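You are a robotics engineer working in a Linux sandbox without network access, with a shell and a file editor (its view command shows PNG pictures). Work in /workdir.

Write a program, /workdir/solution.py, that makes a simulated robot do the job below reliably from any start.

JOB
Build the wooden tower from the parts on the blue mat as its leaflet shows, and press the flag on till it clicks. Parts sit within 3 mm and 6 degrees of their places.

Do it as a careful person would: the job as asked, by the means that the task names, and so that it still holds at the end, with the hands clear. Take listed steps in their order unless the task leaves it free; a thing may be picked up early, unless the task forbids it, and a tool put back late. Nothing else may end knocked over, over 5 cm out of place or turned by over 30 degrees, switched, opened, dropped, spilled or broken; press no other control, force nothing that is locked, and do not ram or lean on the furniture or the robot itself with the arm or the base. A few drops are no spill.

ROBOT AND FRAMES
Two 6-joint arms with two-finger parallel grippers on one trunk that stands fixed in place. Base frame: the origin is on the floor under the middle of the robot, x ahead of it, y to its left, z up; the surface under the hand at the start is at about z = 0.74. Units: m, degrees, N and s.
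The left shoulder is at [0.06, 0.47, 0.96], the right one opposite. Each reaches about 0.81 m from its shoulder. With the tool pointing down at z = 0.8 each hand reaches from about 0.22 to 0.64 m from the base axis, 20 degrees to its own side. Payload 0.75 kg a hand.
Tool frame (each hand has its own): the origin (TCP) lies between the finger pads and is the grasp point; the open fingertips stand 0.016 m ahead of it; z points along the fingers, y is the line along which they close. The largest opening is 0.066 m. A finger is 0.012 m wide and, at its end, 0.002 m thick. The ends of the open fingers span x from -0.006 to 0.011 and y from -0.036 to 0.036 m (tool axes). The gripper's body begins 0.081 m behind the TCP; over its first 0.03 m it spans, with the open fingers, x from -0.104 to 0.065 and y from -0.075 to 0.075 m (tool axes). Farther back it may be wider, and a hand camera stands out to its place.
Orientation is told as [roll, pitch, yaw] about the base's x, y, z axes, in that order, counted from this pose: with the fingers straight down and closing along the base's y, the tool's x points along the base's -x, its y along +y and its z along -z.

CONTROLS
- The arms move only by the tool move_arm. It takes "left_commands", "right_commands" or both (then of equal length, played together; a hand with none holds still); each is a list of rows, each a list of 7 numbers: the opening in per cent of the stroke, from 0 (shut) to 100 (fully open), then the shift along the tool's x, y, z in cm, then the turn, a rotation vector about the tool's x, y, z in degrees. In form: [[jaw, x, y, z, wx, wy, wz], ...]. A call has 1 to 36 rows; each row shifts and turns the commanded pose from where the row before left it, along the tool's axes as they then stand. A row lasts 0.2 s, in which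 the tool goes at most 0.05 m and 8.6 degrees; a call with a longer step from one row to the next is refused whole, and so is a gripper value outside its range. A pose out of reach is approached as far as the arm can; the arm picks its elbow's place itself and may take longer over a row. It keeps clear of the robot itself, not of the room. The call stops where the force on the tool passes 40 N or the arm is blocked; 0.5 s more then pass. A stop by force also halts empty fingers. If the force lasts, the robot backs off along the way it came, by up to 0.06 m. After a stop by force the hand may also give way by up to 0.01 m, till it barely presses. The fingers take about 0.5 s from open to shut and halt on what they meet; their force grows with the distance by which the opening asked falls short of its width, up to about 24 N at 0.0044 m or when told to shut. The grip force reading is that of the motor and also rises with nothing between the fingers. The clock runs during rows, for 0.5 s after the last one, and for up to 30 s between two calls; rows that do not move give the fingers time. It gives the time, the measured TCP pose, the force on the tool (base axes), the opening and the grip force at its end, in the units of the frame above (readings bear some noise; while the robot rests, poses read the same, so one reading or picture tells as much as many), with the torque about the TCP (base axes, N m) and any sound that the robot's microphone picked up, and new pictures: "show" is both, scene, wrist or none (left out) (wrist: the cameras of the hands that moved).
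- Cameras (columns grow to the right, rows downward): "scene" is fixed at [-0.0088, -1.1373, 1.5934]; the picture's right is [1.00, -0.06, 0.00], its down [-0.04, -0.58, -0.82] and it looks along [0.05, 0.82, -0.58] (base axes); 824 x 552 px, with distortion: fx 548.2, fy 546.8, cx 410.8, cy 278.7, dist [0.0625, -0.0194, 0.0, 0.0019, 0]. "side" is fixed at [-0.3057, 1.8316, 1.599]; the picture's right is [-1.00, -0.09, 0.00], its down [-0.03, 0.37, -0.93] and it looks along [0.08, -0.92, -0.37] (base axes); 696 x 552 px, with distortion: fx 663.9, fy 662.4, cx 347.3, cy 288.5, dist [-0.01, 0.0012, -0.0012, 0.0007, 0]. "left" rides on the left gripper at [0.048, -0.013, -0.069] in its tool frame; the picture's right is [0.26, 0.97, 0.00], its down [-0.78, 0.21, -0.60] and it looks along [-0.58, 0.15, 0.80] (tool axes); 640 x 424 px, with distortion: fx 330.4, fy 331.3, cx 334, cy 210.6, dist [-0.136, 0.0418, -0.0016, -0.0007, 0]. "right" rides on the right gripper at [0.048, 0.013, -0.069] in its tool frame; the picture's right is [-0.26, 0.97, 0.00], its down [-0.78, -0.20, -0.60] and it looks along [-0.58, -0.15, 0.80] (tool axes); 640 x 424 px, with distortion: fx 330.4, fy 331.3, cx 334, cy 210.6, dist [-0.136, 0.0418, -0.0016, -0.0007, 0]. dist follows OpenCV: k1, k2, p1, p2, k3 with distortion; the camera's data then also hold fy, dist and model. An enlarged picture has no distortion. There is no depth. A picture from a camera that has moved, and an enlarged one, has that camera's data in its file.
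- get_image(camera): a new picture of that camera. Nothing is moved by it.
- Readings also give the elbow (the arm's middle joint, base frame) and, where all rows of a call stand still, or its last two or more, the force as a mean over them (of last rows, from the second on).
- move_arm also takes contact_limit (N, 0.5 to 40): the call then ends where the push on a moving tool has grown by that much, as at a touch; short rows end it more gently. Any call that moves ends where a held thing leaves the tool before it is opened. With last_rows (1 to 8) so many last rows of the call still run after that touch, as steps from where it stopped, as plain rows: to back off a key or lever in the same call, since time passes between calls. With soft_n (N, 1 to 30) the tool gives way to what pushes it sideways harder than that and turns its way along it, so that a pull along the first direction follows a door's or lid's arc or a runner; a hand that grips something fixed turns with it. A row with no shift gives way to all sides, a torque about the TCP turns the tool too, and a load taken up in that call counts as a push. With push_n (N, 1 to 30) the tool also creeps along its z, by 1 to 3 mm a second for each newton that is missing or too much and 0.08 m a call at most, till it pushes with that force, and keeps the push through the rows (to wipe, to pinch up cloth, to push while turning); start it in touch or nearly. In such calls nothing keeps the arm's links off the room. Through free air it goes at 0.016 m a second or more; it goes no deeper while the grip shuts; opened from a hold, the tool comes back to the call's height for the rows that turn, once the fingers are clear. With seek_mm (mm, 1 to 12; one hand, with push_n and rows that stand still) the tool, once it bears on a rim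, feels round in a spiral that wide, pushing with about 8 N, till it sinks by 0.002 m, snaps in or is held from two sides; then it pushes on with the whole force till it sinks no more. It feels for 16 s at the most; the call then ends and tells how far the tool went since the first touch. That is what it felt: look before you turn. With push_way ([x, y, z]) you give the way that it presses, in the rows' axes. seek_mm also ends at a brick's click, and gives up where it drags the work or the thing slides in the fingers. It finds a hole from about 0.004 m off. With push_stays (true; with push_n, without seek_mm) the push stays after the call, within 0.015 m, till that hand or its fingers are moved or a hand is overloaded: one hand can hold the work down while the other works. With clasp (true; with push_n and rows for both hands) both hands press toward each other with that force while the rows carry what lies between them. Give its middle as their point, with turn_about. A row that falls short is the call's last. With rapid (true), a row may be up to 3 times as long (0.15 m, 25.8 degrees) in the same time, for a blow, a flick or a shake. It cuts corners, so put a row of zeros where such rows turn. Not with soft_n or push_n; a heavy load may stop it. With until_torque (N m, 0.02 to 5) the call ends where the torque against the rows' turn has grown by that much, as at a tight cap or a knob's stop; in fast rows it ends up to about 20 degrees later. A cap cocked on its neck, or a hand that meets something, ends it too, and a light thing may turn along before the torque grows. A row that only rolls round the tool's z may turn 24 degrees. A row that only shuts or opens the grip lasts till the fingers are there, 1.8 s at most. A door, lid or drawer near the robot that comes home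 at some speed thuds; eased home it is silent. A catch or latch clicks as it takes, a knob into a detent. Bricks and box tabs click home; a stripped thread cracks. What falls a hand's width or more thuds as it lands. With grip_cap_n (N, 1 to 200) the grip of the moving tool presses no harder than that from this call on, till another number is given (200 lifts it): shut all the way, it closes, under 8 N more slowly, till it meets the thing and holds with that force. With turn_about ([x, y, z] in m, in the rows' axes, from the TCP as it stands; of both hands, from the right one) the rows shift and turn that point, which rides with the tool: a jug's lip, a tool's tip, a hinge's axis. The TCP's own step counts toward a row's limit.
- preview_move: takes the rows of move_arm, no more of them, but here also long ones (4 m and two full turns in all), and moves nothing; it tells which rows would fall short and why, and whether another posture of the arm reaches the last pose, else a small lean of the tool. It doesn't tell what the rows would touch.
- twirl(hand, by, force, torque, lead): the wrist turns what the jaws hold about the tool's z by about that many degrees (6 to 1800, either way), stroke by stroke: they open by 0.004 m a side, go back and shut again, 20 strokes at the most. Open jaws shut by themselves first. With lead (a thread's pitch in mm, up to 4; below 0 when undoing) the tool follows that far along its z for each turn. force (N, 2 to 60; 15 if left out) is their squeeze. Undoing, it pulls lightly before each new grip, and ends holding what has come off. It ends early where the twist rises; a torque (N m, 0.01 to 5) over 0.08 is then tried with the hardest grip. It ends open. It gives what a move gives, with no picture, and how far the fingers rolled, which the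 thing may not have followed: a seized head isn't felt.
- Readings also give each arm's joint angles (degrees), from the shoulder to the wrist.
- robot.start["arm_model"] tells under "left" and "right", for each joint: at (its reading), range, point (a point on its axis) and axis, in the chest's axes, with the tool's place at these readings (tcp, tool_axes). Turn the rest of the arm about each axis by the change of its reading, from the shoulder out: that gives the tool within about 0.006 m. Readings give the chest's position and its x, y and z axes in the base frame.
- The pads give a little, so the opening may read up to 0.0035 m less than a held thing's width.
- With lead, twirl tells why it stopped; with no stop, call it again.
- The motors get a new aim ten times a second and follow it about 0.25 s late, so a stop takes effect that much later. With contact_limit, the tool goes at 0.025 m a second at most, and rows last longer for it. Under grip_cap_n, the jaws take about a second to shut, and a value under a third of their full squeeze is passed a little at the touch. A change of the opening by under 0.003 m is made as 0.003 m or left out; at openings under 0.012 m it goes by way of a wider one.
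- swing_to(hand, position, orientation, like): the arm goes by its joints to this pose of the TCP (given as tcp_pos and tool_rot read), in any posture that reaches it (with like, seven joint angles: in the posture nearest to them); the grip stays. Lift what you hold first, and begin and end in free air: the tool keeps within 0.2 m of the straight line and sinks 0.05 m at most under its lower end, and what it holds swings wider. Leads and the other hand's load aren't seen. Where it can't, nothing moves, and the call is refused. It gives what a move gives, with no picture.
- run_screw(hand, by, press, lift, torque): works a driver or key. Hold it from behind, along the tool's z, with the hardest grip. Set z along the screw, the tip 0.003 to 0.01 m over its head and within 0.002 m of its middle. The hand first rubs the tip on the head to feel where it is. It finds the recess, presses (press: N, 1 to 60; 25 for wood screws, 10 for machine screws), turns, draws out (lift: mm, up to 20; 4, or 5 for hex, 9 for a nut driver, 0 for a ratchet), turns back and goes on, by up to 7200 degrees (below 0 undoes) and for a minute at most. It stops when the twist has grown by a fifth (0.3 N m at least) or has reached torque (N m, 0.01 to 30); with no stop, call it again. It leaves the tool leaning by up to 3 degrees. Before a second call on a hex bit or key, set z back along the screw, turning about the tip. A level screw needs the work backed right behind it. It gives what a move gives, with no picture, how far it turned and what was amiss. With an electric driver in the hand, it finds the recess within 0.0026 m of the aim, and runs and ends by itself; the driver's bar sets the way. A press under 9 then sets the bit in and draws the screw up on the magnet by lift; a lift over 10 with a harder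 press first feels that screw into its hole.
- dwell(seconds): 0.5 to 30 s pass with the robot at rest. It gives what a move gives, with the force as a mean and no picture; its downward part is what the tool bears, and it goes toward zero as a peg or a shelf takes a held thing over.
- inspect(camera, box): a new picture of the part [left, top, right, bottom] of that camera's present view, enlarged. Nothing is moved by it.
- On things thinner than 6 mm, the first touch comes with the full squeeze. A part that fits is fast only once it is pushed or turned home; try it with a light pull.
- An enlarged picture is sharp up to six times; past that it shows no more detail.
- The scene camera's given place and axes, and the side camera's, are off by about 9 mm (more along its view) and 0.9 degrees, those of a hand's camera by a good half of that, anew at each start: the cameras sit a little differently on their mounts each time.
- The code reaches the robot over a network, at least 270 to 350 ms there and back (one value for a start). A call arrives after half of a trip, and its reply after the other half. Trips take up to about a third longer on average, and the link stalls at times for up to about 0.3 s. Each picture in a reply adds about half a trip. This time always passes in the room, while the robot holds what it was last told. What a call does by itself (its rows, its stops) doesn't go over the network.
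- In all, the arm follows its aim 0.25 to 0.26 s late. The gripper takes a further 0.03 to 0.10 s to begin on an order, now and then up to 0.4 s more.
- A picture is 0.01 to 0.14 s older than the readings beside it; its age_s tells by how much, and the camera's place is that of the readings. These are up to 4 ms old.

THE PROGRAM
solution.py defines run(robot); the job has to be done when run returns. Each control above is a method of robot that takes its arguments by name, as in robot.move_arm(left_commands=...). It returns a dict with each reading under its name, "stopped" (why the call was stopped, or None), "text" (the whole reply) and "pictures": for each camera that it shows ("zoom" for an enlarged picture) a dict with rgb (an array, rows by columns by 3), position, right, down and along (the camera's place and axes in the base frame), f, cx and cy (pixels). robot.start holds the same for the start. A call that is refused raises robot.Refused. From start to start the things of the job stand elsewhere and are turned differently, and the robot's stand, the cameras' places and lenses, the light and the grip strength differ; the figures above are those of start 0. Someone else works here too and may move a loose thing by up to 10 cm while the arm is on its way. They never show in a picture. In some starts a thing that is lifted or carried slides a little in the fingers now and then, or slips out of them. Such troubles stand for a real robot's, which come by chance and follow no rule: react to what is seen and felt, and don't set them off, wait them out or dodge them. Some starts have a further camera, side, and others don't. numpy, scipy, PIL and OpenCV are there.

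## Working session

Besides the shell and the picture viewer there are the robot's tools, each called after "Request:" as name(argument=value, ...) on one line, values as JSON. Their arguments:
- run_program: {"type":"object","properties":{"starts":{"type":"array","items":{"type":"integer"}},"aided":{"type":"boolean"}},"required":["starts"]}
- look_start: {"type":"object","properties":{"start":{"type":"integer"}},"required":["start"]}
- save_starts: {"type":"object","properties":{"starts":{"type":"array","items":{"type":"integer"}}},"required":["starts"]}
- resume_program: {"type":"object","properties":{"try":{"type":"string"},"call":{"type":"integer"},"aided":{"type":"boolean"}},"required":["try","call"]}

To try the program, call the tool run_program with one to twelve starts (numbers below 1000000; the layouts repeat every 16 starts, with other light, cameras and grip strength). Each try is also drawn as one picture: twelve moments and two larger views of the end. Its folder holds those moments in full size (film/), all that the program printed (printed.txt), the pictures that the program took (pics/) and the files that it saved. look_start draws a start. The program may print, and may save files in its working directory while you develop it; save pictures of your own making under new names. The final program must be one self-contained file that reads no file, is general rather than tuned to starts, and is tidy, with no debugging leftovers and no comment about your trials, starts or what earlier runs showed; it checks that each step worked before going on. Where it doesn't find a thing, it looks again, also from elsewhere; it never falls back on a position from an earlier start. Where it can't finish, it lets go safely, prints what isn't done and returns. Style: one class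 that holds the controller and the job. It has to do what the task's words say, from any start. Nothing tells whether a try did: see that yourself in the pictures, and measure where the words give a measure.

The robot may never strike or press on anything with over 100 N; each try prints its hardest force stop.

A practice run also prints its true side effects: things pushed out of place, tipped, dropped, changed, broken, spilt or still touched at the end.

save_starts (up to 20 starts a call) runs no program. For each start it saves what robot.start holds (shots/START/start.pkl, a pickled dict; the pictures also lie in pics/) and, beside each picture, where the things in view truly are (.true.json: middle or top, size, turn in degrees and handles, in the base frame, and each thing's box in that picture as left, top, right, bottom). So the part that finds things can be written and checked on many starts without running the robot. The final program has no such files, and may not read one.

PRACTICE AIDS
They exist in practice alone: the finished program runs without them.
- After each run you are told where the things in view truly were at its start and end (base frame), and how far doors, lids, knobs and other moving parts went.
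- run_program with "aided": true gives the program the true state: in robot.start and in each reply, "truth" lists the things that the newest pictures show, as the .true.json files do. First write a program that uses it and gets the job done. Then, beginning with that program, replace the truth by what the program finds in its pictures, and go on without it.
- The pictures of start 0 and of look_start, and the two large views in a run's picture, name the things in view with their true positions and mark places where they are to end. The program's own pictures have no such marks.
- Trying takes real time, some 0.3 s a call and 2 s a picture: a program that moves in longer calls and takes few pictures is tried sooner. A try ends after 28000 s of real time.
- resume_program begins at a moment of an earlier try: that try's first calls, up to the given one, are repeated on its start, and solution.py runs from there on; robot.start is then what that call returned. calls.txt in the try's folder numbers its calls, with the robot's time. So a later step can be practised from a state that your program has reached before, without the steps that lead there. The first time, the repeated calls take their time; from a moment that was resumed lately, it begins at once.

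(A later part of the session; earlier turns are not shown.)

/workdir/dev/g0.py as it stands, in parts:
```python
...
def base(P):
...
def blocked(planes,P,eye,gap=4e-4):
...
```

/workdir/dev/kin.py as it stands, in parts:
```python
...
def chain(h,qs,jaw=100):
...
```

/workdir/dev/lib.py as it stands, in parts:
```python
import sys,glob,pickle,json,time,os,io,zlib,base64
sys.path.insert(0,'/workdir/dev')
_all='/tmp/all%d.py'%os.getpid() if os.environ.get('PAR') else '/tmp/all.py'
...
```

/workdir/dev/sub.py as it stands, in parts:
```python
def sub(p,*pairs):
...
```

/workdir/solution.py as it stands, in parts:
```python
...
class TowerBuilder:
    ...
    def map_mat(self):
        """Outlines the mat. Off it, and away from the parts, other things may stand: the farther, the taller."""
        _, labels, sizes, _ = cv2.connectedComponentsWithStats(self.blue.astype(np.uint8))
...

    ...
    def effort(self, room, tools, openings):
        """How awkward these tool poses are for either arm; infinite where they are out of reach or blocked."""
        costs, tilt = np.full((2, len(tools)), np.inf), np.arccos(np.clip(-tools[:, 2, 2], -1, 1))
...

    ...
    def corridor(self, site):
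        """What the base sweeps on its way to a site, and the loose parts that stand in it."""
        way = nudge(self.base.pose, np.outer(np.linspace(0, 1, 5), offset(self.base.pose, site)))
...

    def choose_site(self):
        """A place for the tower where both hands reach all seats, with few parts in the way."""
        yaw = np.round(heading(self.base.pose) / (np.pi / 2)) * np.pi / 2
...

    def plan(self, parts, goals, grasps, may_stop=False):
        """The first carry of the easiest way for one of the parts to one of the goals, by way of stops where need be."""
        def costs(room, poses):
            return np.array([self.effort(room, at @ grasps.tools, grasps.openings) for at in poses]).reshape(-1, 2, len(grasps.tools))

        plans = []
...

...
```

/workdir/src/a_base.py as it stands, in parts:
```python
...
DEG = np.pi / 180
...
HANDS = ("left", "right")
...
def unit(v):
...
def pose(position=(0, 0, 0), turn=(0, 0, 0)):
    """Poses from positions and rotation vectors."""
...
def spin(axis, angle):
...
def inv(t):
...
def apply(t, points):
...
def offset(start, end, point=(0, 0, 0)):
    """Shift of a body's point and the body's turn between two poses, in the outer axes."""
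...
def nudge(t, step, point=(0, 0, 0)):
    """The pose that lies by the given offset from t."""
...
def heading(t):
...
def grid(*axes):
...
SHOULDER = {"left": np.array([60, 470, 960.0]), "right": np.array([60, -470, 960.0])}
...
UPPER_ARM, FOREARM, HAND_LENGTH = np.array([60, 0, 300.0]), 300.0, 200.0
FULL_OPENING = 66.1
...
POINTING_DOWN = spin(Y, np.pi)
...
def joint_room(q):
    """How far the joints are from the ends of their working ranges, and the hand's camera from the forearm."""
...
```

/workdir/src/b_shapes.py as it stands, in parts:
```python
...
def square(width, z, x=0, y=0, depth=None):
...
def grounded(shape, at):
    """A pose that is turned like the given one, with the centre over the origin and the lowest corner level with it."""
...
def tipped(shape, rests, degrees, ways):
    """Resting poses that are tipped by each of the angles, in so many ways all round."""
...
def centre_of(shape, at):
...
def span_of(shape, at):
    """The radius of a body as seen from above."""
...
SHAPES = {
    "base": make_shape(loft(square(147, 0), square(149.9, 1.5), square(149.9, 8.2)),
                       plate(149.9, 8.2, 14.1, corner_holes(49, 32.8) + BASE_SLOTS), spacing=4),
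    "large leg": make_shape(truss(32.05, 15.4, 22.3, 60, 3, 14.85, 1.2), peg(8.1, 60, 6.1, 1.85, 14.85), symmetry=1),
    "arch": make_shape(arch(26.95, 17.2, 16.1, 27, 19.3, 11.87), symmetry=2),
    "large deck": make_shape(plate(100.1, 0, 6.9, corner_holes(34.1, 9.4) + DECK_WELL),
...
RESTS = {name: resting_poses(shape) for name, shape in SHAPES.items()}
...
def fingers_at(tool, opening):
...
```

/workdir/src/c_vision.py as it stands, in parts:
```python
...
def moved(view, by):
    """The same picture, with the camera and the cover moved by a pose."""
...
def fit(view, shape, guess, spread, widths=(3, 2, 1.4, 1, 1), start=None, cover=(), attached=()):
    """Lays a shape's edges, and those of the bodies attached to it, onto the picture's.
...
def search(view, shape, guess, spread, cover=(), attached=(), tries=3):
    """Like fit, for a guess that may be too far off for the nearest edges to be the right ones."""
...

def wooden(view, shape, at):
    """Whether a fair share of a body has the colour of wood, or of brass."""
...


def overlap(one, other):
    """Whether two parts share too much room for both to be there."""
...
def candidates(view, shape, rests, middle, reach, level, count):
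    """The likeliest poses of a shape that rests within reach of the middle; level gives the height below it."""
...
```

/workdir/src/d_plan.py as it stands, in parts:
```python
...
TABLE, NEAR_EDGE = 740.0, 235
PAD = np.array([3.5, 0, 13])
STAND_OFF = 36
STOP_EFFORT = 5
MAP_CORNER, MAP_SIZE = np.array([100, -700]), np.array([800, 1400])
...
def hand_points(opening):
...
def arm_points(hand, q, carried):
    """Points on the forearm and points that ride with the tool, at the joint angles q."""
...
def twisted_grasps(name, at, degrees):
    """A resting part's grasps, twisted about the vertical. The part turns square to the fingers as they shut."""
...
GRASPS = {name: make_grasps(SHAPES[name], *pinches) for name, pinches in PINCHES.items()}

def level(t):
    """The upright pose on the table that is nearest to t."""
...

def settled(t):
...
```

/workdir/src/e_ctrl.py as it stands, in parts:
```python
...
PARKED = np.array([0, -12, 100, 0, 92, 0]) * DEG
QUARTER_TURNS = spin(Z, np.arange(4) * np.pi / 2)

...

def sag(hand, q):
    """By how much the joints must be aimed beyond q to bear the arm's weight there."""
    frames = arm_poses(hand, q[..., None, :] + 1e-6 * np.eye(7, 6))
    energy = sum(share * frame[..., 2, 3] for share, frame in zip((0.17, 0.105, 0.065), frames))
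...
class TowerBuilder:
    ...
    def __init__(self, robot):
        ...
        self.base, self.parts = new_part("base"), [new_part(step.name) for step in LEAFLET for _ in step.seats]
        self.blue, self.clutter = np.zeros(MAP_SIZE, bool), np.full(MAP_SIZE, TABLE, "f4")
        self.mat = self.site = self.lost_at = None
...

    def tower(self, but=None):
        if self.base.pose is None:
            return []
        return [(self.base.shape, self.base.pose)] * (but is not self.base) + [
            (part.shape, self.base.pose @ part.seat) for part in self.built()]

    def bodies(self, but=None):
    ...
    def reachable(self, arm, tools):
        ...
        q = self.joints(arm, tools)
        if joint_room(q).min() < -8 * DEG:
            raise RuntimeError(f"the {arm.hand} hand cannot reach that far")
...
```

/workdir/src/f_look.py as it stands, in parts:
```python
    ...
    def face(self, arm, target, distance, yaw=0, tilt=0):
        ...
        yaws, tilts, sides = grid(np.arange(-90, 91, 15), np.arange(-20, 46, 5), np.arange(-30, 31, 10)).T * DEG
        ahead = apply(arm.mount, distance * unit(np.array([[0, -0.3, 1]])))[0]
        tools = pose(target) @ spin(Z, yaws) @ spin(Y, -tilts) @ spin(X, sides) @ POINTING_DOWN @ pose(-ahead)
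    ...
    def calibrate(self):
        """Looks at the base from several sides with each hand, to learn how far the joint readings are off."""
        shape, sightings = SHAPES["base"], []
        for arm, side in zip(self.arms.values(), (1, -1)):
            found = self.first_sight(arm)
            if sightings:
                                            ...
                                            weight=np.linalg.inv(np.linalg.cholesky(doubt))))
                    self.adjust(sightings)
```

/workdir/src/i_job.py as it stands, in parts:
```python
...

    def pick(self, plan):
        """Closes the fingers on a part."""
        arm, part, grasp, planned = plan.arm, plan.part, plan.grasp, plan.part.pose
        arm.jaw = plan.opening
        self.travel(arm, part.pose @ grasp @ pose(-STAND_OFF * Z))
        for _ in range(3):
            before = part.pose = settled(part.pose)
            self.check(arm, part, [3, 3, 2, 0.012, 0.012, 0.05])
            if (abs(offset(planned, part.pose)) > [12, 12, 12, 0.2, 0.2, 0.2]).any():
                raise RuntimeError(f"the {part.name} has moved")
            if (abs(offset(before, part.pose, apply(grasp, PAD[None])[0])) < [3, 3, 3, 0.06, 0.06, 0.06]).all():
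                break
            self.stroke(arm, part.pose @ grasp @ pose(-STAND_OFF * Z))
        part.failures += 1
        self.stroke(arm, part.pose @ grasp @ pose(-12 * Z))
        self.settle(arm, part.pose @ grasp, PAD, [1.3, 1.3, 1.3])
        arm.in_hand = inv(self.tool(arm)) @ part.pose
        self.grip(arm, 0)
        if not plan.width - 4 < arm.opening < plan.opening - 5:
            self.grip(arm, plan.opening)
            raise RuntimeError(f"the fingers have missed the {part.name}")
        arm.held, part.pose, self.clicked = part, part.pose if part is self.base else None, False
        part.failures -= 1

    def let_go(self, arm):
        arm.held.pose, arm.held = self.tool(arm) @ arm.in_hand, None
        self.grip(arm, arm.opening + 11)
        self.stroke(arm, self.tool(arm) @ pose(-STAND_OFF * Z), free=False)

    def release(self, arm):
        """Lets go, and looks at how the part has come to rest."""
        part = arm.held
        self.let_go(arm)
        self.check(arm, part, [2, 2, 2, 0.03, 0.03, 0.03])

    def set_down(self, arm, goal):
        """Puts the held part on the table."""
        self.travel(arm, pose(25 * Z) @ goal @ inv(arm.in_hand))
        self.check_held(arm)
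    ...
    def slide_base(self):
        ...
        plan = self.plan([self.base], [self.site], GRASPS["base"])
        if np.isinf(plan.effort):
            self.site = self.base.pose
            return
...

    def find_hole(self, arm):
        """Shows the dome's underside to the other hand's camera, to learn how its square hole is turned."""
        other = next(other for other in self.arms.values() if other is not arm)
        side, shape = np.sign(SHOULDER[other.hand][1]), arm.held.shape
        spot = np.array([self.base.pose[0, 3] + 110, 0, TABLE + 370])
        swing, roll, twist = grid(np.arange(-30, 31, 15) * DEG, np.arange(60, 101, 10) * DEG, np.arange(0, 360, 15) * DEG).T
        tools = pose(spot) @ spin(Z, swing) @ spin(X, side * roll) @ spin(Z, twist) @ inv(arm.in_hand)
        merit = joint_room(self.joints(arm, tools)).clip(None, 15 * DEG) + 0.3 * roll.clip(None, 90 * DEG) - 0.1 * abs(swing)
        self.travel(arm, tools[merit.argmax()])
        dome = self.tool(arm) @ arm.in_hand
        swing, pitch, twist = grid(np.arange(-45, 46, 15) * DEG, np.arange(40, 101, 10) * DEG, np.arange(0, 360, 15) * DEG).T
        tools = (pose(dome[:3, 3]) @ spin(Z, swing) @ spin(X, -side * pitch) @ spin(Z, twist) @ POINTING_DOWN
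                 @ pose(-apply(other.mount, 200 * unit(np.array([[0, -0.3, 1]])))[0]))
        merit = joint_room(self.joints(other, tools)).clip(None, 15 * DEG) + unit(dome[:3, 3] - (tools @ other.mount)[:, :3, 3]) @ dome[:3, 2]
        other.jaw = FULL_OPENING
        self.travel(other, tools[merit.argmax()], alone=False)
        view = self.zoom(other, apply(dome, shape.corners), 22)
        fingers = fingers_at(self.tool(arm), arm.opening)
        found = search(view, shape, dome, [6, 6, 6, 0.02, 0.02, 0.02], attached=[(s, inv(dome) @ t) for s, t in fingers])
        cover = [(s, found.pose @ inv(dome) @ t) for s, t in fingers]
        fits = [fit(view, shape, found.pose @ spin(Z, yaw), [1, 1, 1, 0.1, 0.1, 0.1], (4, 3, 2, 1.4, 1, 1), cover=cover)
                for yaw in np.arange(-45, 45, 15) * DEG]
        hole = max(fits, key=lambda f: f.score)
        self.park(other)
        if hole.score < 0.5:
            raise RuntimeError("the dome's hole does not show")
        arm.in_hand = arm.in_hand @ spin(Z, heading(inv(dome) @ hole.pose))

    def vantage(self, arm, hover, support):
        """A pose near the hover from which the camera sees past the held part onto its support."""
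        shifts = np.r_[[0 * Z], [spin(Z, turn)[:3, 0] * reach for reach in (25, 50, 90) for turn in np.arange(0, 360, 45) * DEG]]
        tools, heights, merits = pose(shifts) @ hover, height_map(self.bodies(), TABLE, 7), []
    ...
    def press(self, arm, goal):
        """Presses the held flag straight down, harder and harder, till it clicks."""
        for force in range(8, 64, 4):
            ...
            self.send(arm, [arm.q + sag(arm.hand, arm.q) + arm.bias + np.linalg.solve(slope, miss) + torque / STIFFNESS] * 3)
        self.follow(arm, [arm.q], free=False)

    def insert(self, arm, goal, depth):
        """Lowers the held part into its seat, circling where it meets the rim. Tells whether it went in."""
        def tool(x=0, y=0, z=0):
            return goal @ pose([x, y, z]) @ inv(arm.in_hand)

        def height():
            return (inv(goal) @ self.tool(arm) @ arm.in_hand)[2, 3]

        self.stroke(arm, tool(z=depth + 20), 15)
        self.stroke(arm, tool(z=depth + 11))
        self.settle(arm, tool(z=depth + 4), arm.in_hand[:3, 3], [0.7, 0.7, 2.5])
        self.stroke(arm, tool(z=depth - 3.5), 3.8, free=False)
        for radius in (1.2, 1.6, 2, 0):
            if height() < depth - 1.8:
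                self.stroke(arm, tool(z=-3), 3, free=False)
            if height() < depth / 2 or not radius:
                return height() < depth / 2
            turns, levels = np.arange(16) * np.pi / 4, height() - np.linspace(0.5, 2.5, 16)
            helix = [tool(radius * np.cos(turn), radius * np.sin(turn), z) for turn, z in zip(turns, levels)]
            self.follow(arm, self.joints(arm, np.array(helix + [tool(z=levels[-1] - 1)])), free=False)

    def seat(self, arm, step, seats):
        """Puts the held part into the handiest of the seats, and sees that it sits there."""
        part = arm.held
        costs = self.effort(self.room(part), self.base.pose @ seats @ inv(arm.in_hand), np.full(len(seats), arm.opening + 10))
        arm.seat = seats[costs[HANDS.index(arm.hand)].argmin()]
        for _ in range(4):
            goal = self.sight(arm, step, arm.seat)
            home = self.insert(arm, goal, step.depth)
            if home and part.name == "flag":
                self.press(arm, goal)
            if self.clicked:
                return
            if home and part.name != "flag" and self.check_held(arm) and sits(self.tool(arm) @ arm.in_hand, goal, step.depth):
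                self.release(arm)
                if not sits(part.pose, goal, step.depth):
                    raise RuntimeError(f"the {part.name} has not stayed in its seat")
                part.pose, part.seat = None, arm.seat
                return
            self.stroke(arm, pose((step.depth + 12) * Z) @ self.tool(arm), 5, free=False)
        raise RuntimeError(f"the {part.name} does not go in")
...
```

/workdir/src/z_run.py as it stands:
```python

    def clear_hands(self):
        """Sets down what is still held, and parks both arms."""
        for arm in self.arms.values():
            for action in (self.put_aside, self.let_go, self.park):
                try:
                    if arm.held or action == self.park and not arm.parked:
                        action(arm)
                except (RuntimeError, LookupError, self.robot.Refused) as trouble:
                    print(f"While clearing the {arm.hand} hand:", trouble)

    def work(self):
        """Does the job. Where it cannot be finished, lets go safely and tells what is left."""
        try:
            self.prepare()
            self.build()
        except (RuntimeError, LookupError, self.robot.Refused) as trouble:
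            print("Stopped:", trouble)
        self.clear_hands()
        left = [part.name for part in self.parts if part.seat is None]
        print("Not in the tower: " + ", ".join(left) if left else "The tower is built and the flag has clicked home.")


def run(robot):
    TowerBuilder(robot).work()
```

```bash
cd /workdir; cat > src/g_find.py <<'E'

    # ------------------------------------------------------------ finding the parts

    @staticmethod
    def keep_yaw(part, before, after):
        """The dome's yaw does not show from above, so a new sighting leaves it as it was."""
        return after @ spin(Z, heading(inv(after) @ before)) if part.name == "dome" else after

    def close_look(self, arm, part, at, spread):
        """Fits a part near a pose, in an enlarged picture of that place."""
        view = self.zoom(arm, apply(at, part.shape.corners), 15)
        found = search(view, part.shape, at, spread, self.bodies(part))
        found.pose = self.keep_yaw(part, at, found.pose)
        return found

    def check(self, arm, part, spread):
        """Makes sure that a loose part, or the base, is still there, and sees exactly where."""
        found = self.close_look(arm, part, part.pose, spread)
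        if found.score < 0.55:
            self.lose(part, part.pose)
            raise RuntimeError(f"the {part.name} is not where it was")
        part.pose = found.pose

    def check_held(self, arm, view=None):
        """Measures how the held part sits between the fingers, in which it may have slid. Tells whether that worked."""
        shape, tool = arm.held.shape, self.tool(arm)
        view = moved(view or self.zoom(arm, apply(tool @ arm.in_hand, shape.corners), 12), inv(tool))
        found = refit(view, shape, arm.in_hand, [0.8, 1, 0.8, 0.025, 0.012, 0.025], [4, 1, 4, 0.03, 0.15, 0.03],
                      [(body, inv(tool) @ at) for body, at in self.tower(arm.held)])
        if found.score > 0.5:
            arm.in_hand = self.keep_yaw(arm.held, arm.in_hand, found.pose)
        return found.score > 0.5

    def review(self, arm, view):
        """Takes for missing whatever part should show in the view but is no longer there."""
        for part in self.loose():
            found = fit(view, part.shape, part.pose, [2, 2, 2, 0.02, 0.02, 0.05], cover=self.bodies(part))
            if found.seen > 0.7 and found.score < 0.55:
                found = self.close_look(arm, part, part.pose, [3, 3, 2, 0.02, 0.02, 0.05])
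                part.pose = found.pose if found.score > 0.55 else None

    def identify(self, arm, target, reach, disorder):
        """Looks round the target for the missing parts, and keeps those that bear a closer look."""
        view = self.enlarge(arm, [174, 0, 494, 212])
        self.review(arm, view)
        view.cover += self.bodies()
        self.blue |= on_table(view, view.rgb[..., 2] > 1.22 * view.rgb[..., 0])
        levels = cv2.dilate(height_map([body for body in self.tower() if body[0].radius > 70], TABLE, 0), np.ones((21, 21)))
        names, guesses, spread = {part.name for part in self.missing()}, [], np.array(disorder.spread)
        for name in sorted(names):
            shape, rests = SHAPES[name], disorder.rests(name)
            for at in candidates(view, shape, rests, target, reach, lambda spots: levels[cells(spots)], 6 + 12 // len(names)):
                found = fit(view, shape, at, 1.5 * spread, (2.5, 2, 1.4, 1))
                if found.score > 0.48 and found.seen > 0.55 and found.pose[0, 3] > NEAR_EDGE and wooden(view, shape, found.pose):
                    guesses.append(Record(name=name, shape=shape, pose=found.pose, score=found.score))
        guesses.sort(key=lambda guess: -guess.score - guess.shape.radius / 300)
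        while guesses := [guess for guess in guesses if any(part.name == guess.name for part in self.missing())
                          and not any(overlap(guess, part) for part in self.loose())]:
            view = self.zoom(arm, apply(guesses[0].pose, guesses[0].shape.corners), 15)
            near = np.array([np.linalg.norm(offset(guesses[0].pose, guess.pose)[:3]) < 20 for guess in guesses])
            fits = [(guess.name, search(view, guess.shape, guess.pose, spread, self.bodies()))
                    for guess in itertools.compress(guesses, near)]
            name, found = max(fits, key=lambda entry: entry[1].score * (entry[1].seen > 0.55))
            if found.score > disorder.least and found.seen > 0.55:
                next(part for part in self.missing() if part.name == name).pose = found.pose
            guesses = list(itertools.compress(guesses, ~near))

    def survey(self, stations, distance, yaw, disorder):
        """Each hand looks over its side of the table from these stations, as long as parts are missing."""
        for arm, side in zip(self.arms.values(), (1, -1)):
            for x, y in stations:
                target = np.array([x, side * y, TABLE])
                if (self.missing() or stations is WIDE_STATIONS) and self.face(arm, target, distance, side * yaw, 0.1):
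                    self.identify(arm, target, 0.65 * distance, disorder)

    def nearest_arm(self, point):
        return min(self.arms.values(), key=lambda arm: np.linalg.norm(point - SHOULDER[arm.hand]))

    def look_round(self, target, disorder):
        """Looks for the missing parts near a target, from up to three sides."""
        arm = self.nearest_arm(target)
        for yaw, tilt in ((0, 0.1), (-1, 0.3), (1, 0.3)):
            if self.missing() and self.face(arm, target, 380, yaw, tilt):
                self.identify(arm, target, 150, disorder)

    def find_missing(self, thorough=False):
        """Looks for the missing parts near the place where one was lost, and then over the whole table."""
        self.search_due = False
        for disorder, yaws in ((FALLEN, (0.3, -0.7)), (LEANING, (-0.3,)))[:1 + thorough]:
            if self.lost_at is not None:
                self.look_round(self.lost_at, disorder)
            for yaw in yaws:
                self.survey(CLOSE_STATIONS, 380, yaw, disorder)

    def find_base(self):
        """Finds the base again, with all that stands on it, after it has been moved."""
        before, shape = self.base.pose, self.base.shape
        arm, middle = self.nearest_arm(before[:3, 3]), before[:3, 3]
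        for yaw in (0, -0.8, 0.8):
            if self.face(arm, middle, 450, yaw, 0.15):
                view = self.view(arm, self.snapshot(arm))
                fits = [fit(view, shape, at, [5, 5, 2, 0.01, 0.01, 0.1], (3, 2, 1.5, 1, 1),
                            cover=[(part.shape, at @ part.seat) for part in self.built()])
                        for at in [before] + candidates(view, shape, RESTS["base"][:1], middle, 150, lambda spots: TABLE, 8)]
                found = max(fits, key=lambda f: f.score * (f.seen > 0.25))
                if found.score > 0.5:
                    self.base.pose = level(min(found.pose @ QUARTER_TURNS, key=lambda at: abs(heading(at @ inv(before)))))
                    self.base_lost = False
                    return
        raise RuntimeError("the base is nowhere to be seen")

    # ------------------------------------------------------------ checking the tower

    def examine(self, arm, parts):
        """Fits each of these parts of the tower in one picture, in the tower's own axes."""
        seats, back = [(part.shape, part.seat) for part in self.built()], inv(self.base.pose)
        view = self.zoom(arm, np.concatenate([apply(self.base.pose @ part.seat, part.shape.corners) for part in parts]), 10)
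        view.cover += [(part.shape, part.pose) for part in self.loose()]
        tower = search(view, self.base.shape, self.base.pose, [3, 3, 2, 0.004, 0.004, 0.015], attached=seats)
        view = moved(view, inv(tower.pose))
        return [refit(view, part.shape, part.seat, [0.6, 0.6, 0.6, 0.015, 0.015, 0.02], [3, 3, 3, 0.1, 0.1, 0.1],
                      [(shape, back @ at) for shape, at in self.tower(part)]) for part in parts]

    def find_faults(self, parts):
        """Looks at parts of the tower from the side, and from more sides while any seems amiss.

        Returns those that are, each with its pose, or with None if it is gone.
        """
        middle = np.mean([centre_of(part.shape, self.base.pose @ part.seat) for part in parts], 0)
        votes, poses = np.zeros(len(parts)), [None] * len(parts)
        for yaw, tilt in ((-0.9, 0.45), (-0.2, 0.3), (-1.4, 0.3)):
            for arm, side in zip(self.arms.values(), (1, -1)):
                fits = self.examine(arm, parts) if self.face(arm, middle, 310, side * yaw, tilt) else []
                for k, (part, found) in enumerate(zip(parts, fits)):
                    good = found.score > 0.5 and sits(offset(part.seat, found.pose), 5)
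                    votes[k] += (found.seen > 0.25) * found.seen * (1 if good else -1)
                    if found.score > 0.6 and found.seen > 0.4 and not good:
                        poses[k] = self.base.pose @ found.pose
            if votes.min() >= 0:
                break
        return [(part, at) for part, at, vote in zip(parts, poses, votes) if vote < -0.6]

    def audit(self):
        """Checks the whole tower. What does not sit in its seat, and all above it, counts as loose again."""
        lower, upper = ([part for part in self.built() if (part.seat[2, 3] > 125) == high] for high in (False, True))
        faults = self.find_faults([self.base] + lower) + (self.find_faults(upper) if upper else [])
        if any(part is self.base for part, _ in faults):
            self.lose(self.base, None)
            raise RuntimeError("the tower is not where it was")
        self.audit_due, lowest = False, min((part.seat[2, 3] for part, _ in faults), default=np.inf)
        for part in self.built():
            if part.seat[2, 3] > lowest:
                part.pose, part.seat = self.base.pose @ part.seat, None
        for part, at in faults:
            print(f"A {part.name} does not sit in its seat.")
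            part.pose, part.seat = at, None
            if at is None:
                self.lose(part, self.base.pose)
E
cat > src/h_plan.py <<'E'

    # ------------------------------------------------------------ planning

    def map_mat(self):
        """Outlines the mat. Off it, and away from the parts, other things may stand: the farther, the taller."""
        _, labels, sizes, _ = cv2.connectedComponentsWithStats(self.blue.astype(np.uint8))
        mat = np.argwhere(labels == 1 + sizes[1:, cv2.CC_STAT_AREA].argmax()) + MAP_CORNER
        self.mat, x = outline(mat), MAP_CORNER[0] + np.arange(MAP_SIZE[0])[:, None]
        away = distance_from(self.mat | (height_map(self.bodies(), 0, 15) > 0) | (x < mat[:, 0].min()))
        self.clutter = (TABLE + np.minimum(1.3 * away, np.where(x > mat[:, 0].max(), 250, 130))).astype("f4")

    def room(self, but, margin):
        """Height maps of what the hand must keep off by the margin, and of what it had better keep off."""
        loose, tower = [(part.shape, part.pose) for part in self.loose(but)], self.tower(but)
        return Record(hard=np.maximum(height_map(loose, TABLE + margin - 1, margin + 1.5), height_map(tower, 0, margin)),
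                      soft=height_map(loose + tower, TABLE, 8))

    def effort(self, room, tools, openings):
        """How awkward these tool poses are for either arm; infinite where they are out of reach or blocked."""
        costs, tilt = np.full((2, len(tools)), np.inf), np.arccos(np.clip(-tools[:, 2, 2], -1, 1))
        wrists = tools[:, :3, 3] - HAND_LENGTH * tools[:, :3, 2]
        for cost, arm in zip(costs, self.arms.values()):
            able = np.flatnonzero((tilt < 65 * DEG) & (np.linalg.norm(wrists - SHOULDER[arm.hand], axis=1) < 605))
            if not len(able):
                continue
            q = self.joints(arm, np.array([tools[able], tools[able] @ pose(-STAND_OFF * Z), pose(40 * Z) @ tools[able]]))
            slack = joint_room(q).min(0)
            able, q, slack = (values[slack > 0.5 * DEG] for values in (able, q[0], slack))
            if not len(able):
                continue
            points = arm_points(arm.hand, q + arm.error, hand_points(openings[able]))
            depth = np.max([intrusion(room.hard, points - back * tools[able, None, :3, 2]) for back in (0, 12, 24, 36)], 0)
            nearness = intrusion(room.soft, points).clip(0, 10) / 5 + intrusion(self.clutter, points).clip(0) / 12
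            cost[able] = np.where(depth > 0, np.inf, (tilt[able] / (30 * DEG)) ** 2 + 8 * DEG / slack + nearness)
        return costs

    def stops(self, part, rests, reserved=False):
        """Places on the mat, well clear of all else, for a part in each of these resting poses."""
        span = max(span_of(part.shape, rest) for rest in rests)
        clear = distance_from((height_map(self.bodies(part), 0, 0) > 0) | reserved) - span
        spots = grid(np.arange(280, 640, 10), np.arange(-450, 451, 10), [TABLE])
        spots = spots[(distance_from(~self.mat)[cells(spots)] > 15) & (clear[cells(spots)] > 10)]
        merit = clear[cells(spots)].clip(0, 25) - abs(spots[:, 0] - 340) / 15 - abs(abs(spots[:, 1]) - 150) / 40
        chosen = []
        for spot in spots[np.argsort(-merit)]:
            if len(chosen) < 12 and all(np.linalg.norm(spot - other) > 45 for other in chosen):
                chosen.append(spot)
        turns = spin(Z, np.arange(0, 360, 20) * DEG)
        return np.array([pose(spot) @ turns @ rest for spot in chosen for rest in rests]).reshape(-1, 4, 4)

    def corridor(self, site):
        """What the base sweeps on its way to a site, and the loose parts that stand in it."""
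        way = nudge(self.base.pose, np.outer(np.linspace(0, 1, 5), offset(self.base.pose, site)))
        swept = distance_from(outline(apply(way, square(150, 0)).reshape(-1, 3))) < 12
        return swept, [part for part in self.loose() if swept[cells(apply(part.pose, part.shape.points))].any()]

    def choose_site(self):
        """A place for the tower where both hands reach all seats, with few parts in the way."""
        yaw = np.round(heading(self.base.pose) / (np.pi / 2)) * np.pi / 2
        sites = pose(grid((355, 370, 385, 400, 415), (-20, 0, 20, 40, 60), [TABLE]), yaw * Z)
        return min(sites, key=lambda site: len(self.corridor(site)[1]) + site[0, 3] / 25 + abs(site[1, 3] - 20) / 40)

    def plan(self, parts, goals, grasps, may_stop=False):
        """The first carry of the easiest way for one of the parts to one of the goals, by way of stops where need be.

        Returns None if there is no way.
        """
        def costs(room, poses, tools):
            return np.array([self.effort(room, at @ tools, grasps.openings) for at in poses]).reshape(-1, 2, len(tools))

        best, least = None, np.inf
        for with_stops in (False, True)[:1 + may_stop]:
            for part in parts:
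                room, sunk = self.room(part, 2), max(0, TABLE - apply(part.pose, part.shape.corners)[:, 2].min())
                start = varied(costs(room, [pose(sunk * Z) @ part.pose], grasps.tools), part)
                if start.min() + with_stops * STOP_EFFORT >= least:
                    continue
                stops = self.stops(part, onward_rests(part.name, part.pose)) if with_stops else []
                to_go = finish = costs(room, goals, grasps.square_on)
                pause = costs(room, stops, grasps.square_on)
                for _ in range(2):
                    onward = (pause + to_go.min(0, initial=np.inf)).min((1, 2), keepdims=True) + STOP_EFFORT
                    to_go = np.r_[finish, pause + onward]
                total = start + to_go
                if total.min(initial=np.inf) < least:
                    least, (target, hand, k) = total.min(), np.unravel_index(total.argmin(), total.shape)
                    best = Record(part=part, arm=self.arms[HANDS[hand]], grasp=grasps.tools[k], square_on=grasps.square_on[k],
                                  width=grasps.widths[k], opening=grasps.openings[k], effort=least,
                                  goal=[*goals, *stops][target], last=target < len(goals))
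            if least < STOP_EFFORT + 2:
                break
        return best

    def makeshifts(self, part):
        """Plans that make a part easier to handle: to let it tip upright, or to fetch it with a twisted grasp."""
        for degrees in (20, 45, 70) if part.pose[2, 2] < 0.9 else ():
            goals = self.stops(part, tipped(part.shape, [np.eye(4)], [degrees], 4))
            yield self.plan([part], goals, GRASPS[part.name], may_stop=True)
        for degrees in (8, 16, 24, 32):
            goals = self.stops(part, onward_rests(part.name, part.pose)[-1:])
            yield self.plan([part], goals, twisted_grasps(part.name, part.pose, degrees))

    def plan_carry(self, parts, goals):
        """Like plan, with a makeshift where there is no proper way."""
        best = self.plan(parts, goals, GRASPS[parts[0].name], may_stop=True)
        if best:
            return best
        for makeshift in filter(None, itertools.chain(*map(self.makeshifts, parts))):
            makeshift.last = False
            return makeshift
        raise LookupError(f"there is no way to carry the {parts[0].name}")

    def handiest(self, arm, goals):
        """The index of the goal at which the held part is most easily put down, or None if all are barred."""
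        costs = self.effort(self.room(arm.held, -1), goals @ inv(arm.in_hand), np.full(len(goals), arm.opening + 10))
        costs = varied(costs[HANDS.index(arm.hand)], arm.held)
        return costs.argmin() if np.isfinite(costs).any() else None
E
cat > /tmp/e2.py <<'E'
import sys; sys.path.insert(0,'/workdir/dev')
from sub import sub
sub('c_vision.py',('''def wooden(''','''def refit(view, shape, guess, usual, disturbed, cover):
    """Like search within the usual spread, unless a pose within the wider one matches clearly better."""
    near, far = (search(view, shape, guess, spread, cover) for spread in (usual, disturbed))
    return far if far.score > near.score + 0.055 else near


def wooden('''))
sub('d_plan.py',('''def level(t):''','''def onward_rests(name, at):
    """How a part may be set down on its way: upright or, if it is not, as it lies."""
    return RESTS[name][:1] + [grounded(SHAPES[name], at)] * int(at[2, 2] < 0.9)


def level(t):'''))
sub('e_ctrl.py',('''

def sag(''','''
# Where the hands look over the table, and what they look for: how the parts may lie, within what spread,
# and the least score that is believed.
WIDE_STATIONS = [(370, 135), (370, 355), (590, 355), (590, 135)]
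CLOSE_STATIONS = [(x, y) for x, ys in ((310, (70, 240, 410)), (470, (430, 250, 70)), (650, (80, 250, 420))) for y in ys]
LAID_OUT = Record(rests=lambda name: RESTS[name][1:3] if name == "flag" else RESTS[name][:1],
                  spread=[2, 2, 2, 0.01, 0.01, 0.05], least=0.68)
FALLEN = Record(rests=RESTS.get, spread=[2, 2, 2, 0.05, 0.05, 0.05], least=0.64)
LEANING = Record(rests=lambda name: RESTS[name] + tipped(SHAPES[name], RESTS[name], (20, 40), 6),
                 spread=[3, 3, 4, 0.12, 0.12, 0.12], least=0.6)


def sag('''),
('''        self.blue, self.clutter =''','''        self.base.seat = np.eye(4)
        self.blue, self.clutter ='''),
('''        if self.base.pose is None:
            return []
        return [(self.base.shape, self.base.pose)] * (but is not self.base) + [
            (part.shape, self.base.pose @ part.seat) for part in self.built()]
''','''        parts = [self.base] + self.built() if self.base.pose is not None else []
        return [(part.shape, self.base.pose @ part.seat) for part in parts if part is not but]
'''),
('''    def tower(self, but=None):''','''    def perched(self):
        """The loose parts that lie on the tower, the highest first."""
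        back = inv(self.base.pose)
        parts = [part for part in self.loose() if abs(centre_of(part.shape, back @ part.pose)[:2]).max() < 75]
        return sorted(parts, key=lambda part: -part.pose[2, 3])

    def tower(self, but=None):'''),
("< -8 * DEG","< -5 * DEG"))
s=open('/workdir/src/f_look.py').read()
s=s.replace("        shape, sightings = SHAPES[\"base\"], []\n        for arm, side in zip(self.arms.values(), (1, -1)):\n            found = self.first_sight(arm)",
"        shape, sightings, misfit = SHAPES[\"base\"], [], 0\n        for arm, side in zip(self.arms.values(), (1, -1)):\n            found = self.first_sight(arm)")
s=s.replace("                    self.adjust(sightings)\n","""                    misfit = self.adjust(sightings)
        if misfit > 6 or min(sum(s.hand == hand for s in sightings) for hand in HANDS) < 4:
            raise RuntimeError("the sightings of the base do not agree")
""")
open('/workdir/src/f_look.py','w').write(s)

s=open('/workdir/src/i_job.py').read()
def cut(a,b,new):
    global s
    i=s.index(a); j=s.index(b) if b else len(s); s=s[:i]+new+s[j:]
s='\n'+s.lstrip('\n')
cut("    def pick(","    def set_down(",'''    def pick(self, plan):
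        """Closes the fingers on a part."""
        arm, part, grasp, planned = plan.arm, plan.part, plan.grasp, plan.part.pose
        arm.jaw, stand_off = plan.opening, grasp @ pose(-STAND_OFF * Z)
        part.failures += 1
        self.travel(arm, part.pose @ stand_off)
        for _ in range(3):
            before = part.pose = settled(part.pose)
            self.check(arm, part, [3, 3, 2, 0.012, 0.012, 0.05] if before[2, 2] > 0.999 else [3, 3, 2, 0.04, 0.04, 0.05])
            if (abs(offset(planned, part.pose)) > [12, 12, 12, 0.2, 0.2, 0.2]).any():
                raise RuntimeError(f"the {part.name} has moved")
            if (abs(offset(before, part.pose, apply(grasp, PAD[None])[0])) < [3, 3, 3, 0.06, 0.06, 0.06]).all():
                break
            self.stroke(arm, part.pose @ stand_off)
        self.stroke(arm, part.pose @ grasp @ pose(-12 * Z))
        self.settle(arm, part.pose @ grasp, PAD, [1.3, 1.3, 1.3])
        arm.in_hand = inv(self.tool(arm)) @ part.pose @ grasp @ inv(plan.square_on)
        self.grip(arm, 0)
        if not plan.width - 4 < arm.opening < plan.opening - 5:
            self.grip(arm, plan.opening)
            self.stroke(arm, part.pose @ stand_off, free=False)
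            raise RuntimeError(f"the fingers have missed the {part.name}")
        arm.held, part.pose = part, part.pose if part is self.base else None
        part.failures -= 1

    def let_go(self, arm):
        arm.held = None
        self.grip(arm, arm.opening + 11)
        self.stroke(arm, self.tool(arm) @ pose(-STAND_OFF * Z), free=False)

    def release(self, arm):
        """Lets go, and looks at how the part has come to rest."""
        part = arm.held
        part.pose = self.tool(arm) @ arm.in_hand
        self.let_go(arm)
        self.check(arm, part, [2, 2, 2, 0.03, 0.03, 0.03])

''')
s=s.replace("        if np.isinf(plan.effort):\n            self.site","        if plan is None:\n            self.site")
cut("    def find_hole(","    def vantage(",'''    def find_hole(self, arm):
        """Shows the dome's underside to the other hand's camera, to learn how its square hole is turned."""
        def best(mover, tools, merit):
            slack = joint_room(self.joints(mover, tools))
            costs = np.where(slack > 2 * DEG, -10 * (merit + slack.clip(None, 15 * DEG)), np.inf)
            return tools[varied(costs, arm.held).argmin()]

        other = next(other for other in self.arms.values() if other is not arm)
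        side, shape, twists = np.sign(SHOULDER[other.hand][1]), arm.held.shape, np.arange(0, 360, 15)
        spot = np.array([self.base.pose[0, 3] + 110, 0, TABLE + 370])
        swing, roll, twist = grid(np.arange(-30, 31, 15), np.arange(60, 101, 10), twists).T * DEG
        tools = pose(spot) @ spin(Z, swing) @ spin(X, side * roll) @ spin(Z, twist) @ inv(arm.in_hand)
        self.travel(arm, best(arm, tools, 0.3 * roll.clip(None, 90 * DEG) - 0.1 * abs(swing)))
        dome, ahead = self.tool(arm) @ arm.in_hand, apply(other.mount, 200 * SIGHT_LINE[None])[0]
        swing, pitch, twist = grid(np.arange(-45, 46, 15), np.arange(40, 101, 10), twists).T * DEG
        tools = pose(dome[:3, 3]) @ spin(Z, swing) @ spin(X, -side * pitch) @ spin(Z, twist) @ POINTING_DOWN @ pose(-ahead)
        other.jaw = FULL_OPENING
        self.travel(other, best(other, tools, unit(dome[:3, 3] - (tools @ other.mount)[:, :3, 3]) @ dome[:3, 2]), alone=False)
        view = self.zoom(other, apply(dome, shape.corners), 22)
        fingers = [(digit, inv(dome) @ at) for digit, at in fingers_at(self.tool(arm), arm.opening)]
        found = search(view, shape, dome, [6, 6, 6, 0.02, 0.02, 0.02], attached=fingers)
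        cover = [(digit, found.pose @ at) for digit, at in fingers]
        fits = [fit(view, shape, found.pose @ spin(Z, yaw), [4, 4, 4, 0.1, 0.1, 0.1], (4, 3, 2, 1.4, 1, 1), cover=cover)
                for yaw in np.arange(-45, 45, 15) * DEG]
        hole = max(fits, key=lambda f: f.score)
        self.park(other)
        if hole.score < 0.5:
            raise RuntimeError("the dome's hole does not show")
        arm.in_hand = arm.in_hand @ spin(Z, heading(inv(dome) @ hole.pose))

''')
cut("    def insert(",None,'''    def insert(self, arm, goal, depth):
        """Lowers the held part into its seat, circling where it meets the rim. Tells whether it went in."""
        def tool(place):
            return goal @ pose(place) @ inv(arm.in_hand)

        def place():
            return (inv(goal) @ self.tool(arm) @ arm.in_hand)[:3, 3]

        def goes_in():
            if place()[2] < depth - 1.8:
                self.stroke(arm, tool(-3 * Z), 3, free=False)
            return place()[2] < depth / 2

        self.stroke(arm, tool((depth + 20) * Z), 15)
        self.stroke(arm, tool((depth + 11) * Z))
        turns, middle = np.arange(16) * np.pi / 4, np.zeros(3)
        for radius, push in ((1.2, 2.5), (1.7, 1.5), (2.2, 2.5), (2.8, 1), (1.7, 3.5)):
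            self.settle(arm, tool((depth + 4) * Z), arm.in_hand[:3, 3], [0.7, 0.7, 2.5])
            self.stroke(arm, tool(middle + (depth - 3.5) * Z), 3.8, free=False)
            if goes_in():
                return True
            levels = place()[2] - np.linspace(0.5, push, len(turns))
            helix = np.r_[np.c_[radius * np.cos(turns), radius * np.sin(turns), levels], [(levels[-1] - 1) * Z]]
            self.follow(arm, self.reachable(arm, tool(middle + helix)), free=False)
            if goes_in():
                return True
            middle = np.clip(middle - 0.6 * place() * [1, 1, 0], -2, 2)
        return False

    def leave_seated(self, arm):
        """Lets go of a part in its seat. The tower is checked if that seems amiss, or if a step is complete."""
        part, at = arm.held, self.tool(arm) @ arm.in_hand
        part.seat = arm.seat
        self.let_go(arm)
        found = self.close_look(arm, part, at, [2, 2, 2, 0.03, 0.03, 0.03])
        complete = all(other.seat is not None for other in self.parts if other.name == part.name)
        self.audit_due = complete or found.score < 0.55 or not sits(offset(self.base.pose @ part.seat, found.pose), 5)

    def seat(self, arm, step, seats):
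        """Puts the held part into the handiest of the seats."""
        part = arm.held
        for _ in range(4):
            choice = self.handiest(arm, self.base.pose @ seats)
            if choice is None:
                raise RuntimeError(f"the {part.name} cannot be seated as it is held")
            arm.seat = seats[choice]
            goal = self.sight(arm, step, arm.seat)
            if self.handiest(arm, goal[None]) is None:
                continue
            home = self.insert(arm, goal, step.depth)
            if part.name == "flag":
                home = self.clicked or home and self.press(arm, goal)
            elif home:
                home = self.check_held(arm) and sits(offset(goal, self.tool(arm) @ arm.in_hand), step.depth)
            if home:
                return self.leave_seated(arm)
            self.stroke(arm, pose((step.depth + 12) * Z) @ self.tool(arm), 5, free=False)
        raise RuntimeError(f"the {part.name} does not go in")

    def put_aside(self, arm):
        """Frees the hand after a setback."""
        part = arm.held
        if self.clicked:
            return self.leave_seated(arm)
        if part is self.base:
            return self.release(arm)
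        part.failures += 1
        self.grip(arm, 0)
        for rest in onward_rests(part.name, self.tool(arm) @ arm.in_hand) + [grounded(part.shape, self.tool(arm) @ arm.in_hand)]:
            stops = self.stops(part, [rest])
            choice = self.handiest(arm, stops)
            if choice is not None:
                return self.set_down(arm, stops[choice])
        raise LookupError(f"there is no room for the {part.name}")

    # ------------------------------------------------------------ the job

    def prepare(self):
        """Calibrates the arms, and finds the base, the parts and the mat."""
        for arm in self.arms.values():
            self.anchor(arm)
            arm.parked = False
        self.calibrate()
        self.survey(WIDE_STATIONS, 450, -0.25, LAID_OUT)
        self.survey(CLOSE_STATIONS, 380, 0.3, LAID_OUT)
        self.find_missing()
        self.map_mat()

    def move_away(self, part, reserved=False):
        """Carries a part that is in the way to a free place."""
        plan = self.plan_carry([part], self.stops(part, onward_rests(part.name, part.pose), reserved))
        self.pick(plan)
        self.set_down(plan.arm, plan.goal)

    def build_on(self, step, parts):
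        """Carries one of the parts to a free seat of the step, or to a stop on the way."""
        taken = [part.seat[:3, 3] for part in self.built()]
        turns = SHAPES[step.name].alike if len(step.seats) > 1 else QUARTER_TURNS
        seats = np.concatenate([seat @ turns for seat in step.seats if not any(np.allclose(seat[:3, 3], at) for at in taken)])
        plan = self.plan_carry(parts, self.base.pose @ seats)
        self.pick(plan)
        if not plan.last:
            return self.set_down(plan.arm, plan.goal)
        if step.name == "dome":
            self.find_hole(plan.arm)
        self.seat(plan.arm, step, seats)

    def carry_on(self):
        """Makes the next carry: clears the tower, brings the base within reach, or follows the leaflet."""
        step = next(step for step in LEAFLET if any(part.name == step.name and part.seat is None for part in self.parts))
        self.site = self.choose_site() if self.site is None else self.site
        off_site = len(self.built()) < 8 and (abs(offset(self.base.pose, self.site)) > [15, 15, 15, 0.15, 0.15, 0.15]).any()
        topmost, due = self.perched()[:1], [part for part in self.loose() if part.name == step.name]
        if topmost and (off_site or topmost[0].name != step.name):
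            self.move_away(topmost[0])
        elif off_site:
            swept, in_the_way = self.corridor(self.site)
            self.move_away(in_the_way[0], swept) if in_the_way else self.slide_base()
        elif due:
            self.build_on(step, topmost or due)
        else:
            self.find_missing(thorough=True)
            if not any(part.name == step.name for part in self.loose()):
                raise LookupError(f"a {step.name} is nowhere to be seen")

    def advance(self):
        """Does the one thing that is due next. Tells whether there was any."""
        holder = next((arm for arm in self.arms.values() if arm.held), None)
        if holder:
            self.put_aside(holder)
        elif self.mat is None:
            self.prepare()
        elif self.base_lost:
            self.find_base()
        elif self.audit_due and self.built():
            self.audit()
        elif self.clicked:
            return False
        elif self.search_due:
            self.find_missing()
        else:
            self.carry_on()
        return True

    def build(self):
        setbacks = 0
        for _ in range(MOST_ACTIONS):
            try:
                if not self.advance():
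                    return
            except (RuntimeError, self.robot.Refused) as setback:
                print("Setback:", setback)
                setbacks, self.audit_due = setbacks + 1, True
                if setbacks > MOST_SETBACKS:
                    raise

''')
s=s.replace('''        self.follow(arm, [arm.q], free=False)

    def insert''','''        self.follow(arm, [arm.q], free=False)
        return self.clicked

    def insert''').replace("harder and harder, till it clicks.\"\"\"","harder and harder, till it clicks. Tells whether it did.\"\"\"")
open('/workdir/src/i_job.py','w').write(s)
sub('e_ctrl.py',("QUARTER_TURNS = spin","SIGHT_LINE = unit(np.array([0, -0.3, 1]))\nMOST_ACTIONS, MOST_SETBACKS = 200, 25\nQUARTER_TURNS = spin"))
sub('f_look.py',("distance * unit(np.array([[0, -0.3, 1]])))[0]","distance * SIGHT_LINE[None])[0]"))
open('/workdir/src/z_run.py','w').write('''    def clear_hands(self):
        """Sets down what is still held, and parks both arms."""
        for arm in self.arms.values():
            for action in (self.put_aside, self.let_go, self.park):
                try:
                    if arm.held or action == self.park and not arm.parked:
                        action(arm)
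                except Exception as trouble:
                    print(f"While clearing the {arm.hand} hand:", trouble)

    def work(self):
        """Does the job. Where it cannot be finished, lets go safely and tells what is left."""
        try:
            self.build()
        except Exception as trouble:
            print("Stopped:", trouble)
        self.clear_hands()
        left = [part.name for part in self.parts if part.seat is None]
        print("Not in the tower: " + ", ".join(left) if left else "The tower is built and the flag has clicked home.")


def run(robot):
    TowerBuilder(robot).work()
''')
E
python3 /tmp/e2.py; python3 - <<'E'
exec(open('/workdir/dev/lib.py').read())
for n in RESTS: print(n,[(t[2,:3].round(2).tolist()) for t in RESTS[n][1:]],len(GRASPS[n].tools))
E
```

```text
base [[-0.0, 0.0, -1.0], [-1.0, 0.0, 0.0]] 132
large leg [[0.0, 0.91, -0.4], [0.91, 0.0, -0.4], [0.0, -0.99, 0.17], [-0.99, 0.0, 0.17]] 110
arch [[0.0, -1.0, 0.0], [-0.16, 0.0, -0.99]] 272
large deck [[-0.0, 0.0, -1.0]] 80
small leg [[0.0, 0.94, -0.34], [0.94, 0.0, -0.34], [-0.99, 0.0, 0.13], [0.0, -0.99, 0.13]] 141
small deck [[-0.0, 0.0, -1.0], [-1.0, 0.0, 0.0]] 144
wide shaft [[-0.99, 0.0, -0.13], [-0.0, 0.0, -1.0]] 144
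middle shaft [[0.0, 0.99, -0.1], [-0.0, 0.0, -1.0]] 144
narrow shaft [[0.0, 1.0, -0.07], [-0.0, 0.0, -1.0]] 144
cabin [[0.56, 0.0, -0.83], [0.0, -1.0, 0.0]] 144
dome [[0.61, -0.79, 0.0], [0.8, -0.1, -0.6], [-0.0, 0.0, -1.0]] 432
flag [[-0.34, -0.94, -0.0], [-0.34, 0.94, 0.0], [0.61, -0.79, 0.0], [0.61, 0.79, 0.0], [-0.88, -0.12, 0.47]] 570
```

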